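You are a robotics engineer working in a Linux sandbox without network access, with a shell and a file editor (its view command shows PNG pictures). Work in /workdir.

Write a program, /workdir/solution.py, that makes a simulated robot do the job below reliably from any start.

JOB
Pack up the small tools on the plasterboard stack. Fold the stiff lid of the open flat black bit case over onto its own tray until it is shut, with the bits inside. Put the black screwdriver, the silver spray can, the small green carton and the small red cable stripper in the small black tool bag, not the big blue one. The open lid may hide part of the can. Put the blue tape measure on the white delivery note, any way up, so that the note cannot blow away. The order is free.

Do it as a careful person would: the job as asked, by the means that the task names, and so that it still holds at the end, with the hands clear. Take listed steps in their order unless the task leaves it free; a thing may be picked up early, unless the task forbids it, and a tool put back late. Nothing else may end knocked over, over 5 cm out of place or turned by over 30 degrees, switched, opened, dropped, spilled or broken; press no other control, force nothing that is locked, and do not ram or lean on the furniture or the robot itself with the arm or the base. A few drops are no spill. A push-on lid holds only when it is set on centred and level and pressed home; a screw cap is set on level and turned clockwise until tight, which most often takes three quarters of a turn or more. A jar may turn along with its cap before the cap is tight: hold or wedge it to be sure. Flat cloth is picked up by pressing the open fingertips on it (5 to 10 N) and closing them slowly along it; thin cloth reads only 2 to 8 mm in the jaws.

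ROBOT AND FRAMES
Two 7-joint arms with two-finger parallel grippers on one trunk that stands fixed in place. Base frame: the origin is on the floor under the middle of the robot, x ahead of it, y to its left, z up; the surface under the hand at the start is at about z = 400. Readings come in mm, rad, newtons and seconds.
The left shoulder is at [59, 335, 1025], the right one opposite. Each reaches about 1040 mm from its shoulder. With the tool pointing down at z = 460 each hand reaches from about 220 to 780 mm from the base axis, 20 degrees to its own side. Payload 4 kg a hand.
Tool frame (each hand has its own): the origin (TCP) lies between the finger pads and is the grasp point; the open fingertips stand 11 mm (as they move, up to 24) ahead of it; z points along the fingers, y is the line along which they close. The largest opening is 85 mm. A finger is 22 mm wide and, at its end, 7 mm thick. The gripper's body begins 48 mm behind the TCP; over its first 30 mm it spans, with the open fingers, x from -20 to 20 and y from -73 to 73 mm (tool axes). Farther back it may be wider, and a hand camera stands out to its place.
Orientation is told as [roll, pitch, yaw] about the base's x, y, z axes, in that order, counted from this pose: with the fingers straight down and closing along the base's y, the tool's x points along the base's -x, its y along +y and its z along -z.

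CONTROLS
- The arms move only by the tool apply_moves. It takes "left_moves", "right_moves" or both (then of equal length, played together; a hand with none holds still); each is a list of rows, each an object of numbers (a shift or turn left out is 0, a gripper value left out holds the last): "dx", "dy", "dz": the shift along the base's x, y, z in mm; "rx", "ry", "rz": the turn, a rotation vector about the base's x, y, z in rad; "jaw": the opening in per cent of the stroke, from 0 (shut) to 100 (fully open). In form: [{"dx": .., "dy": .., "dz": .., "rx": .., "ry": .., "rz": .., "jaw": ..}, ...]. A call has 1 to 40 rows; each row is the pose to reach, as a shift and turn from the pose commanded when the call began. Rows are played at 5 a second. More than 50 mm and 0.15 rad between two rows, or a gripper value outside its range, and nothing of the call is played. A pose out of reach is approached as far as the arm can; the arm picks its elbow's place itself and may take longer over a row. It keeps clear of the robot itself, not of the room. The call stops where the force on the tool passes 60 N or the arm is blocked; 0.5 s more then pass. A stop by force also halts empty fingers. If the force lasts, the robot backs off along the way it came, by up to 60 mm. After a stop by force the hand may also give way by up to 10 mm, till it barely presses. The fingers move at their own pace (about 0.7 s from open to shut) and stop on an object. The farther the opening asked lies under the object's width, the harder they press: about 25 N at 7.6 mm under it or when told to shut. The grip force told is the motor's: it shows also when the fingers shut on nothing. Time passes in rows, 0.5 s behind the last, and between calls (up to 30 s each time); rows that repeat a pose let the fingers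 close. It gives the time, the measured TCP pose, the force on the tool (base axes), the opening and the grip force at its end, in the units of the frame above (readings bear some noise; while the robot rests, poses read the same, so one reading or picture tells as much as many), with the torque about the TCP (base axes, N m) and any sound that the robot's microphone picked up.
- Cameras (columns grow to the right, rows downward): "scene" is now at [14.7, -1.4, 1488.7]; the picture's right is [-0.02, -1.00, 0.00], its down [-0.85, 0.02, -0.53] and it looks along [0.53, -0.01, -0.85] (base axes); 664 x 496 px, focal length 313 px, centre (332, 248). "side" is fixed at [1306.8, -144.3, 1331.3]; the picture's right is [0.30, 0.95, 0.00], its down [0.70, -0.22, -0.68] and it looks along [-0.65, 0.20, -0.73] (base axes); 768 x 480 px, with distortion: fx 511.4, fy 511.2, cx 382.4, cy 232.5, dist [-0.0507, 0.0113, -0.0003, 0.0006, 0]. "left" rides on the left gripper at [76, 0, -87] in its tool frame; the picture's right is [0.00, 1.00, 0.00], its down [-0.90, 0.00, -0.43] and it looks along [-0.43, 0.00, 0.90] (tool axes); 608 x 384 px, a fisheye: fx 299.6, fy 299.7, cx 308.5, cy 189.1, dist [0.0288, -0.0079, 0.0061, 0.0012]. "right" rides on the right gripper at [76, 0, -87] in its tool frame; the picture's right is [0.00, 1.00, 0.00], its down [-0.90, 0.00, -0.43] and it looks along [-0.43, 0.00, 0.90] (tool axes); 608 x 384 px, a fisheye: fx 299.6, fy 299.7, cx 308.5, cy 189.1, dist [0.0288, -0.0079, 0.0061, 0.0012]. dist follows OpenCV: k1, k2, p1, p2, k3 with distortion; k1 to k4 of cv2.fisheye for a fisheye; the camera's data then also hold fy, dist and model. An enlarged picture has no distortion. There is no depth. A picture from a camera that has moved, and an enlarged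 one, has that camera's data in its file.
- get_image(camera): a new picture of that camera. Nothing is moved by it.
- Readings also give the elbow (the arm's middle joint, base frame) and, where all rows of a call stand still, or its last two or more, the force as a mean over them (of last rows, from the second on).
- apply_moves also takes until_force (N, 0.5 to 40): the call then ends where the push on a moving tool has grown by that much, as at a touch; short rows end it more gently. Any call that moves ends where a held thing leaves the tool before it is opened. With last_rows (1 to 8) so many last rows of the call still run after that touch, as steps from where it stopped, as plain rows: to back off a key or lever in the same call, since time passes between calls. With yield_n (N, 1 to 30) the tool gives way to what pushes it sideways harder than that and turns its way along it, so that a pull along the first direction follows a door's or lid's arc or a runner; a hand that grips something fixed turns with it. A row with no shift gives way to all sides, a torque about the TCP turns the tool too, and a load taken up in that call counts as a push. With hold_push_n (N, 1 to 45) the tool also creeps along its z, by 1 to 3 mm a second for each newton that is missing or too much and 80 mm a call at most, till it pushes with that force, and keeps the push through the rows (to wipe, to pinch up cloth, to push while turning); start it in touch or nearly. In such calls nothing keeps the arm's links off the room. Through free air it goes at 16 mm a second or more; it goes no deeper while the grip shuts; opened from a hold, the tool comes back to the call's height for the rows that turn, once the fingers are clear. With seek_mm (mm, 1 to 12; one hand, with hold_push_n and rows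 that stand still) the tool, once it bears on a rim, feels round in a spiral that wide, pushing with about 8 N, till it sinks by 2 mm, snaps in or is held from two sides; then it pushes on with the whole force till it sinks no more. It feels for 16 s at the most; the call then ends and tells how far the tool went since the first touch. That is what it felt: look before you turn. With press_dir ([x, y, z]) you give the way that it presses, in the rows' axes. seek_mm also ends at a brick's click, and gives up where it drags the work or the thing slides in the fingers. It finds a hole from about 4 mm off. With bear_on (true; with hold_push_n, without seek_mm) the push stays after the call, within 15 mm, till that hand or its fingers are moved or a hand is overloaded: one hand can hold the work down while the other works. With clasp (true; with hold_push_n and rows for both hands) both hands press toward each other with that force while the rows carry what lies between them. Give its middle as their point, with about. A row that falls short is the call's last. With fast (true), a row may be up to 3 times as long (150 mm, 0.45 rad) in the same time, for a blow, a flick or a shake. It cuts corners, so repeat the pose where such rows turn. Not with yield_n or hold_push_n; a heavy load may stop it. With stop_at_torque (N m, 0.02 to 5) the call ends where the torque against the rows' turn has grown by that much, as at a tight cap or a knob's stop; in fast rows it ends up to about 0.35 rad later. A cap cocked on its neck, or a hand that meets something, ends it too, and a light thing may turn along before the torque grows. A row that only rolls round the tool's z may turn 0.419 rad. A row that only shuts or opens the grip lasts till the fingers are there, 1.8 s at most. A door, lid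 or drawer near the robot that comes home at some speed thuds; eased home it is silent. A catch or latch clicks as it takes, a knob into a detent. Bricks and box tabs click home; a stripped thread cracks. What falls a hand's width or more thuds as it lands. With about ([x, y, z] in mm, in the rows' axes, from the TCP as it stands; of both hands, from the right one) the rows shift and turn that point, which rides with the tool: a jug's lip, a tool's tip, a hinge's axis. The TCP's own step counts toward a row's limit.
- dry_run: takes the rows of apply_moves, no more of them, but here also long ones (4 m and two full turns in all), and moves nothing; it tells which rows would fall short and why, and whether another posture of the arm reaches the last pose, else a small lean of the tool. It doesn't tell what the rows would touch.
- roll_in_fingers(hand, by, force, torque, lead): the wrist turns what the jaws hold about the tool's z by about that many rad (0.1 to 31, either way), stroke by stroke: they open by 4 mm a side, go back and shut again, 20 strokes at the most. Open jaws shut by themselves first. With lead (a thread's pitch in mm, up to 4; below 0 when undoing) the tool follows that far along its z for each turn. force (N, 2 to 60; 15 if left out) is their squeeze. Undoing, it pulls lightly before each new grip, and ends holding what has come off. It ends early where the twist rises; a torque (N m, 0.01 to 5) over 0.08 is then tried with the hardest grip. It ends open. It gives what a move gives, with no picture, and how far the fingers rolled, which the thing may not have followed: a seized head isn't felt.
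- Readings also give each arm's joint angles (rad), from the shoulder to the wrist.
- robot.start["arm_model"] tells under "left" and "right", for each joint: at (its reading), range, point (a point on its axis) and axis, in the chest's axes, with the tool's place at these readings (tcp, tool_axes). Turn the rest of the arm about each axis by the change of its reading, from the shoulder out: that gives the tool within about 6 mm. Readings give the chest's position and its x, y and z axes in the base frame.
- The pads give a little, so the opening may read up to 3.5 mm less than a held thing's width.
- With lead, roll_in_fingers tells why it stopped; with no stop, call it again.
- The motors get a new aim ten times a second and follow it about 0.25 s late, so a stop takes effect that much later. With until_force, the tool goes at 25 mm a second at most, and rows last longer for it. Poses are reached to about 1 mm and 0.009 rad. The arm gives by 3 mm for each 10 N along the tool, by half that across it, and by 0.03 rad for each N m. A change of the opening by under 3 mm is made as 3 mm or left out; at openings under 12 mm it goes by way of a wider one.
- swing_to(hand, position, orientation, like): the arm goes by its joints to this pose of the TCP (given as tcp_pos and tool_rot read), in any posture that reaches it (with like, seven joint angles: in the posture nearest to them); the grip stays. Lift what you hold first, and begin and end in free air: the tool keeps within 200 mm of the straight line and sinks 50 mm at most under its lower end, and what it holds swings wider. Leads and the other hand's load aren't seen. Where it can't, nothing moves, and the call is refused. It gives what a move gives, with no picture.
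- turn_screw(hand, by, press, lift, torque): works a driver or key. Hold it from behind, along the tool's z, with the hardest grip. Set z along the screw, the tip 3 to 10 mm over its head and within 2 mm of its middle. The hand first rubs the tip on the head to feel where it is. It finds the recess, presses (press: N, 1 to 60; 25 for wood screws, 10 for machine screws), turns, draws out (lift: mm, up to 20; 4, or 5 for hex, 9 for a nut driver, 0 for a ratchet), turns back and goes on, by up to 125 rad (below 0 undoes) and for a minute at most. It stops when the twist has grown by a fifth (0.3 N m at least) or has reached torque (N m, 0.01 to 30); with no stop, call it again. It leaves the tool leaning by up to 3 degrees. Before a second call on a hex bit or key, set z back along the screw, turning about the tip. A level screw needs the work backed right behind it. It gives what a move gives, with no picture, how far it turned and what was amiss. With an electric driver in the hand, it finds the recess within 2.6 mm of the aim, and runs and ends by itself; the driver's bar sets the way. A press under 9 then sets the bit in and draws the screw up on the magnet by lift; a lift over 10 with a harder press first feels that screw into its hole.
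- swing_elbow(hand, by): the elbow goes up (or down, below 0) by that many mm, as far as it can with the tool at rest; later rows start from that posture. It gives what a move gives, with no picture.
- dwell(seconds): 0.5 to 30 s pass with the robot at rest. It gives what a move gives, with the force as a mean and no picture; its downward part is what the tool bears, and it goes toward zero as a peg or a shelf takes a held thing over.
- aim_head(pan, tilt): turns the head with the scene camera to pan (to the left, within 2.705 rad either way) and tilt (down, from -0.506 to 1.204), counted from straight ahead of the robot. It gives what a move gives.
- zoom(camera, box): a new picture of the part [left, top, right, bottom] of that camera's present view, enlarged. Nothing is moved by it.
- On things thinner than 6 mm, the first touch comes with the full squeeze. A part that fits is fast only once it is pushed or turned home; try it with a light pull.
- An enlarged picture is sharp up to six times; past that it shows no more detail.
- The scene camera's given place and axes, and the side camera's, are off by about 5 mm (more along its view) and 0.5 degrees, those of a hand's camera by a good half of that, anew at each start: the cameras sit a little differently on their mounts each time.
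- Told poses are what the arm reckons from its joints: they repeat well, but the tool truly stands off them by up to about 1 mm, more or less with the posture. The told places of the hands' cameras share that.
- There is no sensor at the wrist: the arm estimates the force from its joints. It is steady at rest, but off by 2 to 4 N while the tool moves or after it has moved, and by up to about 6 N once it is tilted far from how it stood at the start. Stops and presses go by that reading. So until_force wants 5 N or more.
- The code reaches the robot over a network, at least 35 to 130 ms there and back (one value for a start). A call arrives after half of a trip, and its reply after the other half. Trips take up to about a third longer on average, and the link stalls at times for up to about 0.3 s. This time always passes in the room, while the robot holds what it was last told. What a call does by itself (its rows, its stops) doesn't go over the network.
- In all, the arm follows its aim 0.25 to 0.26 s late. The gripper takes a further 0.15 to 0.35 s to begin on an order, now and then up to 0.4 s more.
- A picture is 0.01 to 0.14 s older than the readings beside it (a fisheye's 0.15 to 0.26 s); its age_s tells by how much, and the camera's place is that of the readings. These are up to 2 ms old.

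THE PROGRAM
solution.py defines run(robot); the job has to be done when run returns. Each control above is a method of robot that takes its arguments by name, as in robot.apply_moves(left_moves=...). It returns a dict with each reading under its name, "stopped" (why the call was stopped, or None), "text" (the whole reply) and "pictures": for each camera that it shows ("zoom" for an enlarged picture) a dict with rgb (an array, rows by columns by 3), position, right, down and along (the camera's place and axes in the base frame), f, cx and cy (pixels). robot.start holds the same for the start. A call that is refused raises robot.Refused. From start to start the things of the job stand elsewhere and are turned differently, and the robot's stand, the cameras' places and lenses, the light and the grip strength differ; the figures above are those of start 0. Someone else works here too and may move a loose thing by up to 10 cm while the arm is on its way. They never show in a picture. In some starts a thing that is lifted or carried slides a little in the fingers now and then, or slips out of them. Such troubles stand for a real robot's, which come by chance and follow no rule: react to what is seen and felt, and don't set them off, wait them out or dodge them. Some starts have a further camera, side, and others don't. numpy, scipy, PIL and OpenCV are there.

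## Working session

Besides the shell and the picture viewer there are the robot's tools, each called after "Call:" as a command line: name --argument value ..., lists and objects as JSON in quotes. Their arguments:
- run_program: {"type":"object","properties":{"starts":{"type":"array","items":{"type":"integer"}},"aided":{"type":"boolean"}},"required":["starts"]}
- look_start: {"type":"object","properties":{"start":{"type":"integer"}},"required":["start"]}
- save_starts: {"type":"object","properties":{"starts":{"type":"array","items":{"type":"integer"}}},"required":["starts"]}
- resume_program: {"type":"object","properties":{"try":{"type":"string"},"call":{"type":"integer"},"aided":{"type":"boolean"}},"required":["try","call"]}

Start 0 reads:
time_s: 0.0
left_tcp_pos: [586.1, 223.2, 903.9]
left_tool_rot: [0.0, 0.0, 0.002]
left_wrist_force: [0.0, 0.0, 0.0]
left_wrist_torque: [0.0, 0.0, 0.0]
left_gripper_width: 85.1
left_gripper_force: 0.3
left_joint angles: [-0.222, 0.805, -0.808, 1.368, 0.59, 1.215, 2.506]
left_elbow: [351.0, 403.1, 1320.1]
right_tcp_pos: [564.7, -272.2, 894.9]
right_tool_rot: [0.0, 0.0, 0.0]
right_wrist_force: [0.0, 0.0, 0.0]
right_wrist_torque: [0.0, 0.0, 0.0]
right_gripper_width: 85.1
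right_gripper_force: 0.0
right_joint angles: [-0.426, 0.845, -1.012, 1.492, 0.742, 1.22, 2.447]
right_elbow: [340.1, -465.8, 1308.1]
chest position: [0.3, -0.1, 1024.8]
chest axes: [[1.0, 0.0004, 0.0], [-0.0004, 1.0, 0.0], [0.0, 0.0, 1.0]]
head pan, tilt: [-0.021, 1.012]
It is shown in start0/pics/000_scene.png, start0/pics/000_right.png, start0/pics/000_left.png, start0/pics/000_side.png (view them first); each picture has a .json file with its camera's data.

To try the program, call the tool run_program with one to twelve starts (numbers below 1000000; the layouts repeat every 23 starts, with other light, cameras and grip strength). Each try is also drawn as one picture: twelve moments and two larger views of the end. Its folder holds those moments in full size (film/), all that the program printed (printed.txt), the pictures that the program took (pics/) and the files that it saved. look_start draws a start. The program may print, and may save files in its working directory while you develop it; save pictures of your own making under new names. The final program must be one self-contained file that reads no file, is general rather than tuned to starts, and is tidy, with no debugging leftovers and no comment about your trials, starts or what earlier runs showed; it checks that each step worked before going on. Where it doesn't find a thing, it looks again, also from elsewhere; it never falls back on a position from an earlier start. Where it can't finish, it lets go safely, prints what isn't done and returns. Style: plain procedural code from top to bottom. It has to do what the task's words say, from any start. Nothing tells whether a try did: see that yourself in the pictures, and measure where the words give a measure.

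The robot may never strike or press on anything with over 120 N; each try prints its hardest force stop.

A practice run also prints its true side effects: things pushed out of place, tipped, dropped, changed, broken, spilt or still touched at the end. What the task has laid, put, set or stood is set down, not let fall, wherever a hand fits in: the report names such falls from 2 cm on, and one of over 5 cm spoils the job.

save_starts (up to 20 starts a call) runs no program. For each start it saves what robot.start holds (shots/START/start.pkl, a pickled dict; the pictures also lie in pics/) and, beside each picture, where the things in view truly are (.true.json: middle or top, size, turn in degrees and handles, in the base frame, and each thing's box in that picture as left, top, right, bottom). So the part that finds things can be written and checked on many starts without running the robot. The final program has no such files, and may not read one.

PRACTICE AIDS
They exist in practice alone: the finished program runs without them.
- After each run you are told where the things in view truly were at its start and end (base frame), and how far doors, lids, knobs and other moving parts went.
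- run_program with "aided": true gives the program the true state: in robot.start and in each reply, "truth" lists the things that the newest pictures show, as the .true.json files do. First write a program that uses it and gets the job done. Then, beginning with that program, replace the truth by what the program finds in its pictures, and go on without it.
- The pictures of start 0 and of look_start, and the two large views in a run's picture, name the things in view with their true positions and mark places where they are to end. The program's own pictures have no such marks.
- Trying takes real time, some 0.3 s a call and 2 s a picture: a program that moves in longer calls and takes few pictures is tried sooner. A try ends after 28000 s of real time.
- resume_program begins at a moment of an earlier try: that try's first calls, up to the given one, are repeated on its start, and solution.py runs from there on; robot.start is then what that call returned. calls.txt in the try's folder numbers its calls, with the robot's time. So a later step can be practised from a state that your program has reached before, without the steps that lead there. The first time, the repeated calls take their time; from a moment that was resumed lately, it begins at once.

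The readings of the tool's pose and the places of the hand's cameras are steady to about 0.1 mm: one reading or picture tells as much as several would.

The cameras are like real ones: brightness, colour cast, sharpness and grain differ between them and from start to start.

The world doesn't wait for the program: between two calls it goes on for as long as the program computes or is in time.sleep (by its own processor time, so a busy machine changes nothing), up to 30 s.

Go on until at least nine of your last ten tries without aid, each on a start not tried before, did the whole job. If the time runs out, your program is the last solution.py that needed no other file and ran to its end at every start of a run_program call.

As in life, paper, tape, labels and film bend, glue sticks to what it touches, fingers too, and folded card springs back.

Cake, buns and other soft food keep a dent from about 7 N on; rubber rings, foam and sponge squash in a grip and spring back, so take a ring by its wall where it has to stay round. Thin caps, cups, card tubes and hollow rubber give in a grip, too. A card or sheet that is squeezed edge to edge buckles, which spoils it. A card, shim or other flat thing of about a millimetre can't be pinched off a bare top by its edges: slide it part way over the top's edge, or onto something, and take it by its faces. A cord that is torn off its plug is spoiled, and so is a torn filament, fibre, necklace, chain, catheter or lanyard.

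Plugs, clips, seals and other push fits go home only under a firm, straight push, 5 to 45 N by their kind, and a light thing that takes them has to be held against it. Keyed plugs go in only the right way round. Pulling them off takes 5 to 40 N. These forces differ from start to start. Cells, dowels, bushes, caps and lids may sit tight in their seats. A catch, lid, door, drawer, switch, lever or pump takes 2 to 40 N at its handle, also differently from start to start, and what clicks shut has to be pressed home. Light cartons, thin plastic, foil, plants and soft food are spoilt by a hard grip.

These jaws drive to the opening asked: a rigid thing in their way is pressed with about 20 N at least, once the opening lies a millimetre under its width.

```bash
cd /workdir; ls -laR . | head -50; nproc; free -g; python3 -c "import numpy, scipy, cv2, PIL; print(numpy.__version__, scipy.__version__, cv2.__version__, PIL.__version__)"; python3 --version; pip list 2>/dev/null
```

```text
.:
total 16
drwxr-xr-x  4 agent agent 4096 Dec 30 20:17 .
drwxr-xr-x 22 root  root  4096 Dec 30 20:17 ..
drwxr-xr-x  2 agent agent 4096 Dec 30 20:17 pics
drwxr-xr-x  3 agent agent 4096 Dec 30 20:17 start0

./pics:
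total 8
drwxr-xr-x 2 agent agent 4096 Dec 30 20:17 .
drwxr-xr-x 4 agent agent 4096 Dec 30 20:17 ..

./start0:
total 12
drwxr-xr-x 3 agent agent 4096 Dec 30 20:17 .
drwxr-xr-x 4 agent agent 4096 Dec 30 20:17 ..
drwxr-xr-x 2 agent agent 4096 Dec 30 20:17 pics

./start0/pics:
total 1632
drwxr-xr-x 2 agent agent   4096 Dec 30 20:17 .
drwxr-xr-x 3 agent agent   4096 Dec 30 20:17 ..
-rw-r--r-- 1 agent agent    267 Jan  1  1970 000_left.json
-rw-r--r-- 1 agent agent 325108 Jan  1  1970 000_left.png
-rw-r--r-- 1 agent agent    269 Jan  1  1970 000_right.json
-rw-r--r-- 1 agent agent 304740 Jan  1  1970 000_right.png
-rw-r--r-- 1 agent agent    195 Jan  1  1970 000_scene.json
-rw-r--r-- 1 agent agent 526083 Jan  1  1970 000_scene.png
-rw-r--r-- 1 agent agent    275 Jan  1  1970 000_side.json
-rw-r--r-- 1 agent agent 481360 Jan  1  1970 000_side.png
2
               total        used        free      shared  buff/cache   available
Mem:               3           0           3           0           0           3
Swap:              0           0           0
2.3.5 1.16.1 4.12.0 12.3.0
Python 3.13.15
```

View /workdir/start0/pics/000_scene.png

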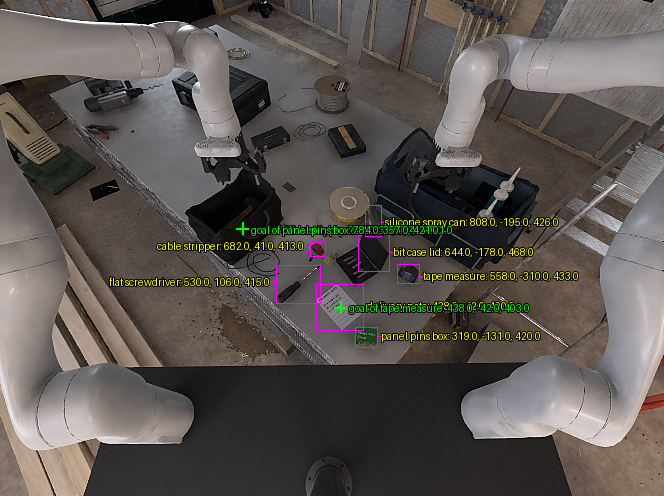

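View /workdir/start0/pics/000_right.png

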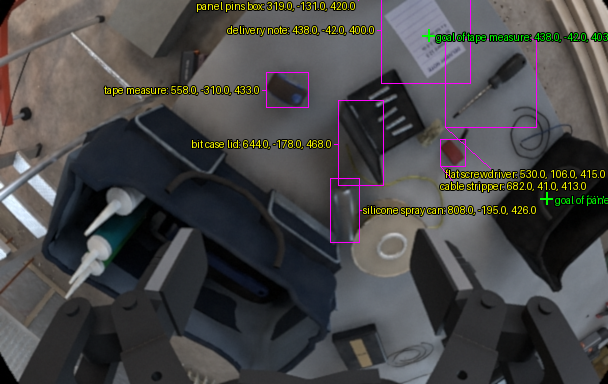

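View /workdir/start0/pics/000_left.png

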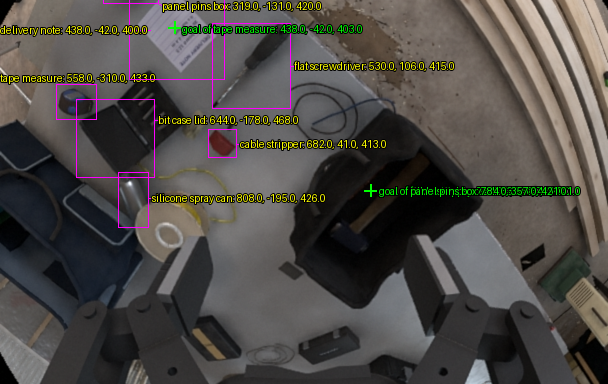

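View /workdir/start0/pics/000_side.png

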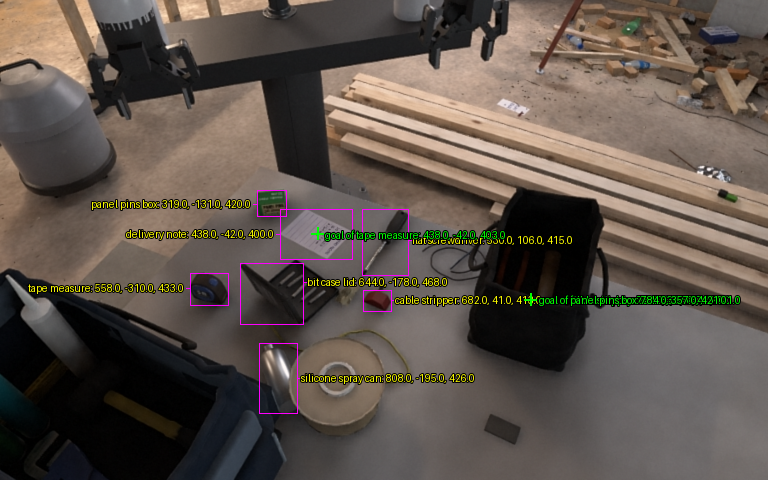

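Call:
save_starts --starts '[0,1,2,3,4,5,6,7,8,9,10,11]'

```text
shots/0: start.pkl, pics/000_scene.true.json, pics/000_right.true.json, pics/000_left.true.json, pics/000_side.true.json
shots/1: start.pkl, pics/000_scene.true.json, pics/000_right.true.json, pics/000_left.true.json, pics/000_side.true.json
shots/2: start.pkl, pics/000_scene.true.json, pics/000_right.true.json, pics/000_left.true.json, pics/000_side.true.json
shots/3: start.pkl, pics/000_scene.true.json, pics/000_right.true.json, pics/000_left.true.json, pics/000_side.true.json
shots/4: start.pkl, pics/000_scene.true.json, pics/000_right.true.json, pics/000_left.true.json, pics/000_side.true.json
shots/5: start.pkl, pics/000_scene.true.json, pics/000_right.true.json, pics/000_left.true.json, pics/000_side.true.json
shots/6: start.pkl, pics/000_scene.true.json, pics/000_right.true.json, pics/000_left.true.json, pics/000_side.true.json
shots/7: start.pkl, pics/000_scene.true.json, pics/000_right.true.json, pics/000_left.true.json, pics/000_side.true.json
shots/8: start.pkl, pics/000_scene.true.json, pics/000_right.true.json, pics/000_left.true.json, pics/000_side.true.json
shots/9: start.pkl, pics/000_scene.true.json, pics/000_right.true.json, pics/000_left.true.json, pics/000_side.true.json
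shots/10: start.pkl, pics/000_scene.true.json, pics/000_right.true.json, pics/000_left.true.json, pics/000_side.true.json
shots/11: start.pkl, pics/000_scene.true.json, pics/000_right.true.json, pics/000_left.true.json, pics/000_side.true.json
```

```bash
cd /workdir; cat start0/pics/*.json; ls -R shots | head -40
```

```text
{"position": [509.6, 223.4, 991.0], "right": [-0.0015, 1.0, 0.0015], "down": [0.9024, 0.0007, 0.4308], "along": [0.4308, 0.002, -0.9024], "f": 299.6, "cx": 308.5, "cy": 189.1, "fy": 299.7, "dist": [0.0288, -0.0079, 0.0061, 0.0012], "model": "fisheye", "age_s": 0.214}{"position": [488.5, -273.2, 981.3], "right": [-0.0013, 1.0, 0.0012], "down": [0.9025, 0.0006, 0.4308], "along": [0.4308, 0.0016, -0.9025], "f": 299.6, "cx": 308.5, "cy": 189.1, "fy": 299.7, "dist": [0.0288, -0.0079, 0.0061, 0.0012], "model": "fisheye", "age_s": 0.215}{"position": [14.7, -1.4, 1488.7], "right": [-0.0199, -0.9998, 0.0], "down": [-0.8481, 0.0169, -0.5296], "along": [0.5295, -0.0106, -0.8482], "f": 312.7, "cx": 332.0, "cy": 248.0, "age_s": 0.096}{"position": [1306.8, -144.3, 1331.3], "right": [0.297, 0.9549, 0.0], "down": [0.6986, -0.2173, -0.6817], "along": [-0.6509, 0.2025, -0.7317], "f": 511.4, "cx": 382.4, "cy": 232.5, "fy": 511.2, "dist": [-0.0507, 0.0113, -0.0003, 0.0006, 0], "model": "radial", "age_s": 0.111}shots:
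0
1
10
11
2
3
4
5
6
7
8
9

shots/0:
pics
start.pkl

shots/0/pics:
000_left.json
000_left.png
000_left.true.json
000_right.json
000_right.png
000_right.true.json
000_scene.json
000_scene.png
000_scene.true.json
000_side.json
000_side.png
000_side.true.json

shots/1:
pics
start.pkl

shots/1/pics:
000_left.json
000_left.png
000_left.true.json
```

```bash
cd /workdir; cat shots/0/pics/000_scene.true.json; echo; cat shots/0/pics/000_side.true.json; python3 -c "
import pickle
d=pickle.load(open('shots/0/start.pkl','rb'))
for k,v in d.items():
    if k=='pictures':
        for c,p in v.items(): print(c,{a:(b if a!='rgb' else b.shape) for a,b in p.items()})
    else: print(k,repr(v)[:3000])
"
```

```text
{"time_s": 0.0, "things": [{"name": "bit case lid", "centre": [644.0, -178.0, 468.0], "handles": [[647.0, -183.0, 526.0]], "moves": "turns", "axis": [0.84, 0.54, 0.0], "pivot": [634.0, -163.0, 411.0], "now": 100.0, "shut_open": [0.0, 110.0], "box": [358, 228, 389, 271]}, {"name": "flat screwdriver", "centre": [530.0, 106.0, 415.0], "size": [214.0, 34.0, 31.0], "yaw": -45.0, "tilt": 0, "foot_top_z": [400.0, 431.0], "handles": [[488.0, 149.0, 415.0]], "box": [276, 265, 320, 303]}, {"name": "small tool bag", "top": [784.0, 357.0, 421.0], "size": [265.0, 160.0], "yaw": -39.0}, {"name": "silicone spray can", "centre": [808.0, -195.0, 426.0], "size": [52.0, 52.0, 135.0], "yaw": -81.0, "tilt": 90, "foot_top_z": [400.0, 452.0], "box": [365, 205, 381, 236]}, {"name": "cable stripper", "centre": [682.0, 41.0, 413.0], "size": [60.0, 30.0, 26.0], "yaw": 45.0, "tilt": 0, "foot_top_z": [400.0, 426.0], "box": [310, 242, 325, 256]}, {"name": "panel pins box", "centre": [319.0, -131.0, 420.0], "size": [70.0, 50.0, 40.0], "yaw": -98.0, "tilt": 0, "foot_top_z": [400.0, 440.0], "box": [355, 327,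 377, 347]}, {"name": "tape measure", "centre": [558.0, -310.0, 433.0], "size": [72.0, 32.0, 67.0], "yaw": 58.0, "tilt": 1, "foot_top_z": [400.0, 467.0], "box": [397, 264, 419, 283]}, {"name": "delivery note", "centre": [438.0, -42.0, 400.0], "corners": [[462.0, 45.0, 400.0], [348.0, -49.0, 400.0], [415.0, -130.0, 400.0], [529.0, -36.0, 400.0]], "top_z": 401.0, "own_corners": [[348.0, -49.0, 400.0], [415.0, -130.0, 400.0], [529.0, -36.0, 400.0], [462.0, 45.0, 400.0]], "lies_open": 1.0, "box": [316, 284, 363, 330]}]}
{"time_s": 0.0, "things": [{"name": "bit case lid", "centre": [644.0, -178.0, 468.0], "handles": [[647.0, -183.0, 526.0]], "moves": "turns", "axis": [0.84, 0.54, 0.0], "pivot": [634.0, -163.0, 411.0], "now": 100.0, "shut_open": [0.0, 110.0], "box": [240, 263, 303, 324]}, {"name": "flat screwdriver", "centre": [530.0, 106.0, 415.0], "size": [214.0, 34.0, 31.0], "yaw": -45.0, "tilt": 0, "foot_top_z": [400.0, 431.0], "handles": [[488.0, 149.0, 415.0]], "box": [362, 209, 408, 275]}, {"name": "small tool bag", "top": [784.0, 357.0, 421.0], "size": [265.0, 160.0], "yaw": -39.0}, {"name": "silicone spray can", "centre": [808.0, -195.0, 426.0], "size": [52.0, 52.0, 135.0], "yaw": -81.0, "tilt": 90, "foot_top_z": [400.0, 452.0], "box": [259, 343, 297, 413]}, {"name": "cable stripper", "centre": [682.0, 41.0, 413.0], "size": [60.0, 30.0, 26.0], "yaw": 45.0, "tilt": 0, "foot_top_z": [400.0, 426.0], "box": [363, 290, 391, 311]}, {"name": "panel pins box", "centre": [319.0, -131.0, 420.0], "size": [70.0, 50.0, 40.0], "yaw": -98.0, "tilt": 0, "foot_top_z": [400.0, 440.0], "box": [257, 190, 286, 216]}, {"name": "tape measure", "centre": [558.0, -310.0, 433.0], "size": [72.0, 32.0, 67.0], "yaw": 58.0, "tilt": 1, "foot_top_z": [400.0, 467.0], "box": [190, 273, 228, 305]}, {"name":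 "delivery note", "centre": [438.0, -42.0, 400.0], "corners": [[462.0, 45.0, 400.0], [348.0, -49.0, 400.0], [415.0, -130.0, 400.0], [529.0, -36.0, 400.0]], "top_z": 401.0, "own_corners": [[348.0, -49.0, 400.0], [415.0, -130.0, 400.0], [529.0, -36.0, 400.0], [462.0, 45.0, 400.0]], "lies_open": 1.0, "box": [280, 209, 352, 259]}]}stopped None
text 'time_s: 0.0\nleft_tcp_pos: [586.1, 223.2, 903.9]\nleft_tool_rot: [0.0, 0.0, 0.002]\nleft_wrist_force: [0.0, 0.0, 0.0]\nleft_wrist_torque: [0.0, 0.0, 0.0]\nleft_gripper_width: 85.1\nleft_gripper_force: 0.3\nleft_joint angles: [-0.222, 0.805, -0.808, 1.368, 0.59, 1.215, 2.506]\nleft_elbow: [351.0, 403.1, 1320.1]\nright_tcp_pos: [564.7, -272.2, 894.9]\nright_tool_rot: [0.0, 0.0, 0.0]\nright_wrist_force: [0.0, 0.0, 0.0]\nright_wrist_torque: [0.0, 0.0, 0.0]\nright_gripper_width: 85.1\nright_gripper_force: 0.0\nright_joint angles: [-0.426, 0.845, -1.012, 1.492, 0.742, 1.22, 2.447]\nright_elbow: [340.1, -465.8, 1308.1]\nchest position: [0.3, -0.1, 1024.8]\nchest axes: [[1.0, 0.0004, 0.0], [-0.0004, 1.0, 0.0], [0.0, 0.0, 1.0]]\nhead pan, tilt: [-0.021, 1.012]'
time_s 0.0
left_tcp_pos [586.1, 223.2, 903.9]
left_tool_rot [0.0, 0.0, 0.002]
left_wrist_force [0.0, 0.0, 0.0]
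left_wrist_torque [0.0, 0.0, 0.0]
left_gripper_width 85.1
left_gripper_force 0.3
left_joint angles [-0.222, 0.805, -0.808, 1.368, 0.59, 1.215, 2.506]
left_elbow [351.0, 403.1, 1320.1]
right_tcp_pos [564.7, -272.2, 894.9]
right_tool_rot [0.0, 0.0, 0.0]
right_wrist_force [0.0, 0.0, 0.0]
right_wrist_torque [0.0, 0.0, 0.0]
right_gripper_width 85.1
right_gripper_force 0.0
right_joint angles [-0.426, 0.845, -1.012, 1.492, 0.742, 1.22, 2.447]
right_elbow [340.1, -465.8, 1308.1]
chest position [0.3, -0.1, 1024.8]
chest axes [[1.0, 0.0004, 0.0], [-0.0004, 1.0, 0.0], [0.0, 0.0, 1.0]]
head pan, tilt [-0.021, 1.012]
scene {'position': array([ 1.4700e+01, -1.4000e+00,  1.4887e+03]), 'right': array([-0.0199, -0.9998,  0.    ]), 'down': array([-0.8481,  0.0169, -0.5296]), 'along': array([ 0.5295, -0.0106, -0.8482]), 'f': 312.7, 'cx': 332.0, 'cy': 248.0, 'age_s': 0.096, 'rgb': (496, 664, 3)}
right {'position': array([ 488.5, -273.2,  981.3]), 'right': array([-0.0013,  1.    ,  0.0012]), 'down': array([9.025e-01, 6.000e-04, 4.308e-01]), 'along': array([ 0.4308,  0.0016, -0.9025]), 'f': 299.6, 'cx': 308.5, 'cy': 189.1, 'fy': 299.7, 'dist': array([ 0.0288, -0.0079,  0.0061,  0.0012]), 'model': 'fisheye', 'age_s': 0.215, 'rgb': (384, 608, 3)}
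left {'position': array([509.6, 223.4, 991. ]), 'right': array([-0.0015,  1.    ,  0.0015]), 'down': array([9.024e-01, 7.000e-04, 4.308e-01]), 'along': array([ 0.4308,  0.002 , -0.9024]), 'f': 299.6, 'cx': 308.5, 'cy': 189.1, 'fy': 299.7, 'dist': array([ 0.0288, -0.0079,  0.0061,  0.0012]), 'model': 'fisheye', 'age_s': 0.214, 'rgb': (384, 608, 3)}
side {'position': array([1306.8, -144.3, 1331.3]), 'right': array([0.297 , 0.9549, 0.    ]), 'down': array([ 0.6986, -0.2173, -0.6817]), 'along': array([-0.6509,  0.2025, -0.7317]), 'f': 511.4, 'cx': 382.4, 'cy': 232.5, 'fy': 511.2, 'dist': array([-0.0507,  0.0113, -0.0003,  0.0006,  0.    ]), 'model': 'radial', 'age_s': 0.111, 'rgb': (480, 768, 3)}
arm_model {'left': {'at': [-0.22096, 0.80529, -0.80791, 1.36816, 0.58992, 1.2144, 2.50559], 'range': [[-3.05433, 3.05433], [-2.19911, 2.19911], [-3.05433, 3.05433], [0.03491, 2.53073], [-3.05433, 3.05433], [-2.04204, 2.04204], [-3.05433, 3.05433]], 'point': [[60.0, 330.0, -128.4], [58.8, 335.2, 0.0], [205.4, 374.7, 145.8], [351.3, 403.0, 294.9], [506.3, 282.0, 225.5], [586.2, 223.0, 188.6], [586.1, 222.8, 21.1]], 'axis': [[0.0, 0.0, -1.0], [-0.2192, 0.9757, 0.0], [0.7035, 0.158, 0.6929], [0.3372, 0.784, -0.5211], [0.7544, -0.5562, -0.3487], [0.5935, 0.8048, 0.0003], [0.0003, 0.0001, -1.0]], 'slides': [False, False, False, False, False, False, False], 'tcp': [586.2, 222.9, -120.9], 'tool_axes': [[-1.0, -0.0006, -0.0003], [-0.0006, 1.0, 0.0001], [0.0003, 0.0001, -1.0]]}, 'right': {'at': [-0.42621, 0.84491, -1.01281, 1.49243, 0.74176, 1.22068, 2.44765], 'range': [[-3.05433, 3.05433], [-2.19911, 2.19911], [-3.05433, 3.05433], [0.03491, 2.53073], [-3.05433, 3.05433], [-2.04204, 2.04204], [-3.05433, 3.05433]], 'point': [[60.0, -330.0, -128.4], [57.8, -334.9, 0.0], [198.4, -405.8, 139.7],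 [339.8, -466.2, 283.4], [488.4, -336.4, 215.9], [564.8, -272.7, 179.6], [564.7, -272.5, 12.2]], 'axis': [[0.0, 0.0, 1.0], [0.4135, 0.9105, 0.0], [-0.6809, 0.3092, -0.6638], [-0.2938, 0.715, 0.6344], [-0.722, -0.6009, 0.3429], [-0.6398, 0.7686, -0.0002], [-0.0003, 0.0001, 1.0]], 'slides': [False, False, False, False, False, False, False], 'tcp': [564.8, -272.5, -129.9], 'tool_axes': [[-1.0, -0.0002, -0.0003], [-0.0002, 1.0, 0.0], [0.0003, -0.0001, -1.0]]}}
```

Call:
save_starts --starts '[12,13,14,15,16,17,18,19,20,21,22]'

```text
shots/12: start.pkl, pics/000_scene.true.json, pics/000_right.true.json, pics/000_left.true.json, pics/000_side.true.json
shots/13: start.pkl, pics/000_scene.true.json, pics/000_right.true.json, pics/000_left.true.json, pics/000_side.true.json
shots/14: start.pkl, pics/000_scene.true.json, pics/000_right.true.json, pics/000_left.true.json, pics/000_side.true.json
shots/15: start.pkl, pics/000_scene.true.json, pics/000_right.true.json, pics/000_left.true.json, pics/000_side.true.json
shots/16: start.pkl, pics/000_scene.true.json, pics/000_right.true.json, pics/000_left.true.json, pics/000_side.true.json
shots/17: start.pkl, pics/000_scene.true.json, pics/000_right.true.json, pics/000_left.true.json, pics/000_side.true.json
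shots/18: start.pkl, pics/000_scene.true.json, pics/000_right.true.json, pics/000_left.true.json, pics/000_side.true.json
shots/19: start.pkl, pics/000_scene.true.json, pics/000_right.true.json, pics/000_left.true.json, pics/000_side.true.json
shots/20: start.pkl, pics/000_scene.true.json, pics/000_right.true.json, pics/000_left.true.json, pics/000_side.true.json
shots/21: start.pkl, pics/000_scene.true.json, pics/000_right.true.json, pics/000_left.true.json, pics/000_side.true.json
shots/22: start.pkl, pics/000_scene.true.json, pics/000_right.true.json, pics/000_left.true.json, pics/000_side.true.json
```

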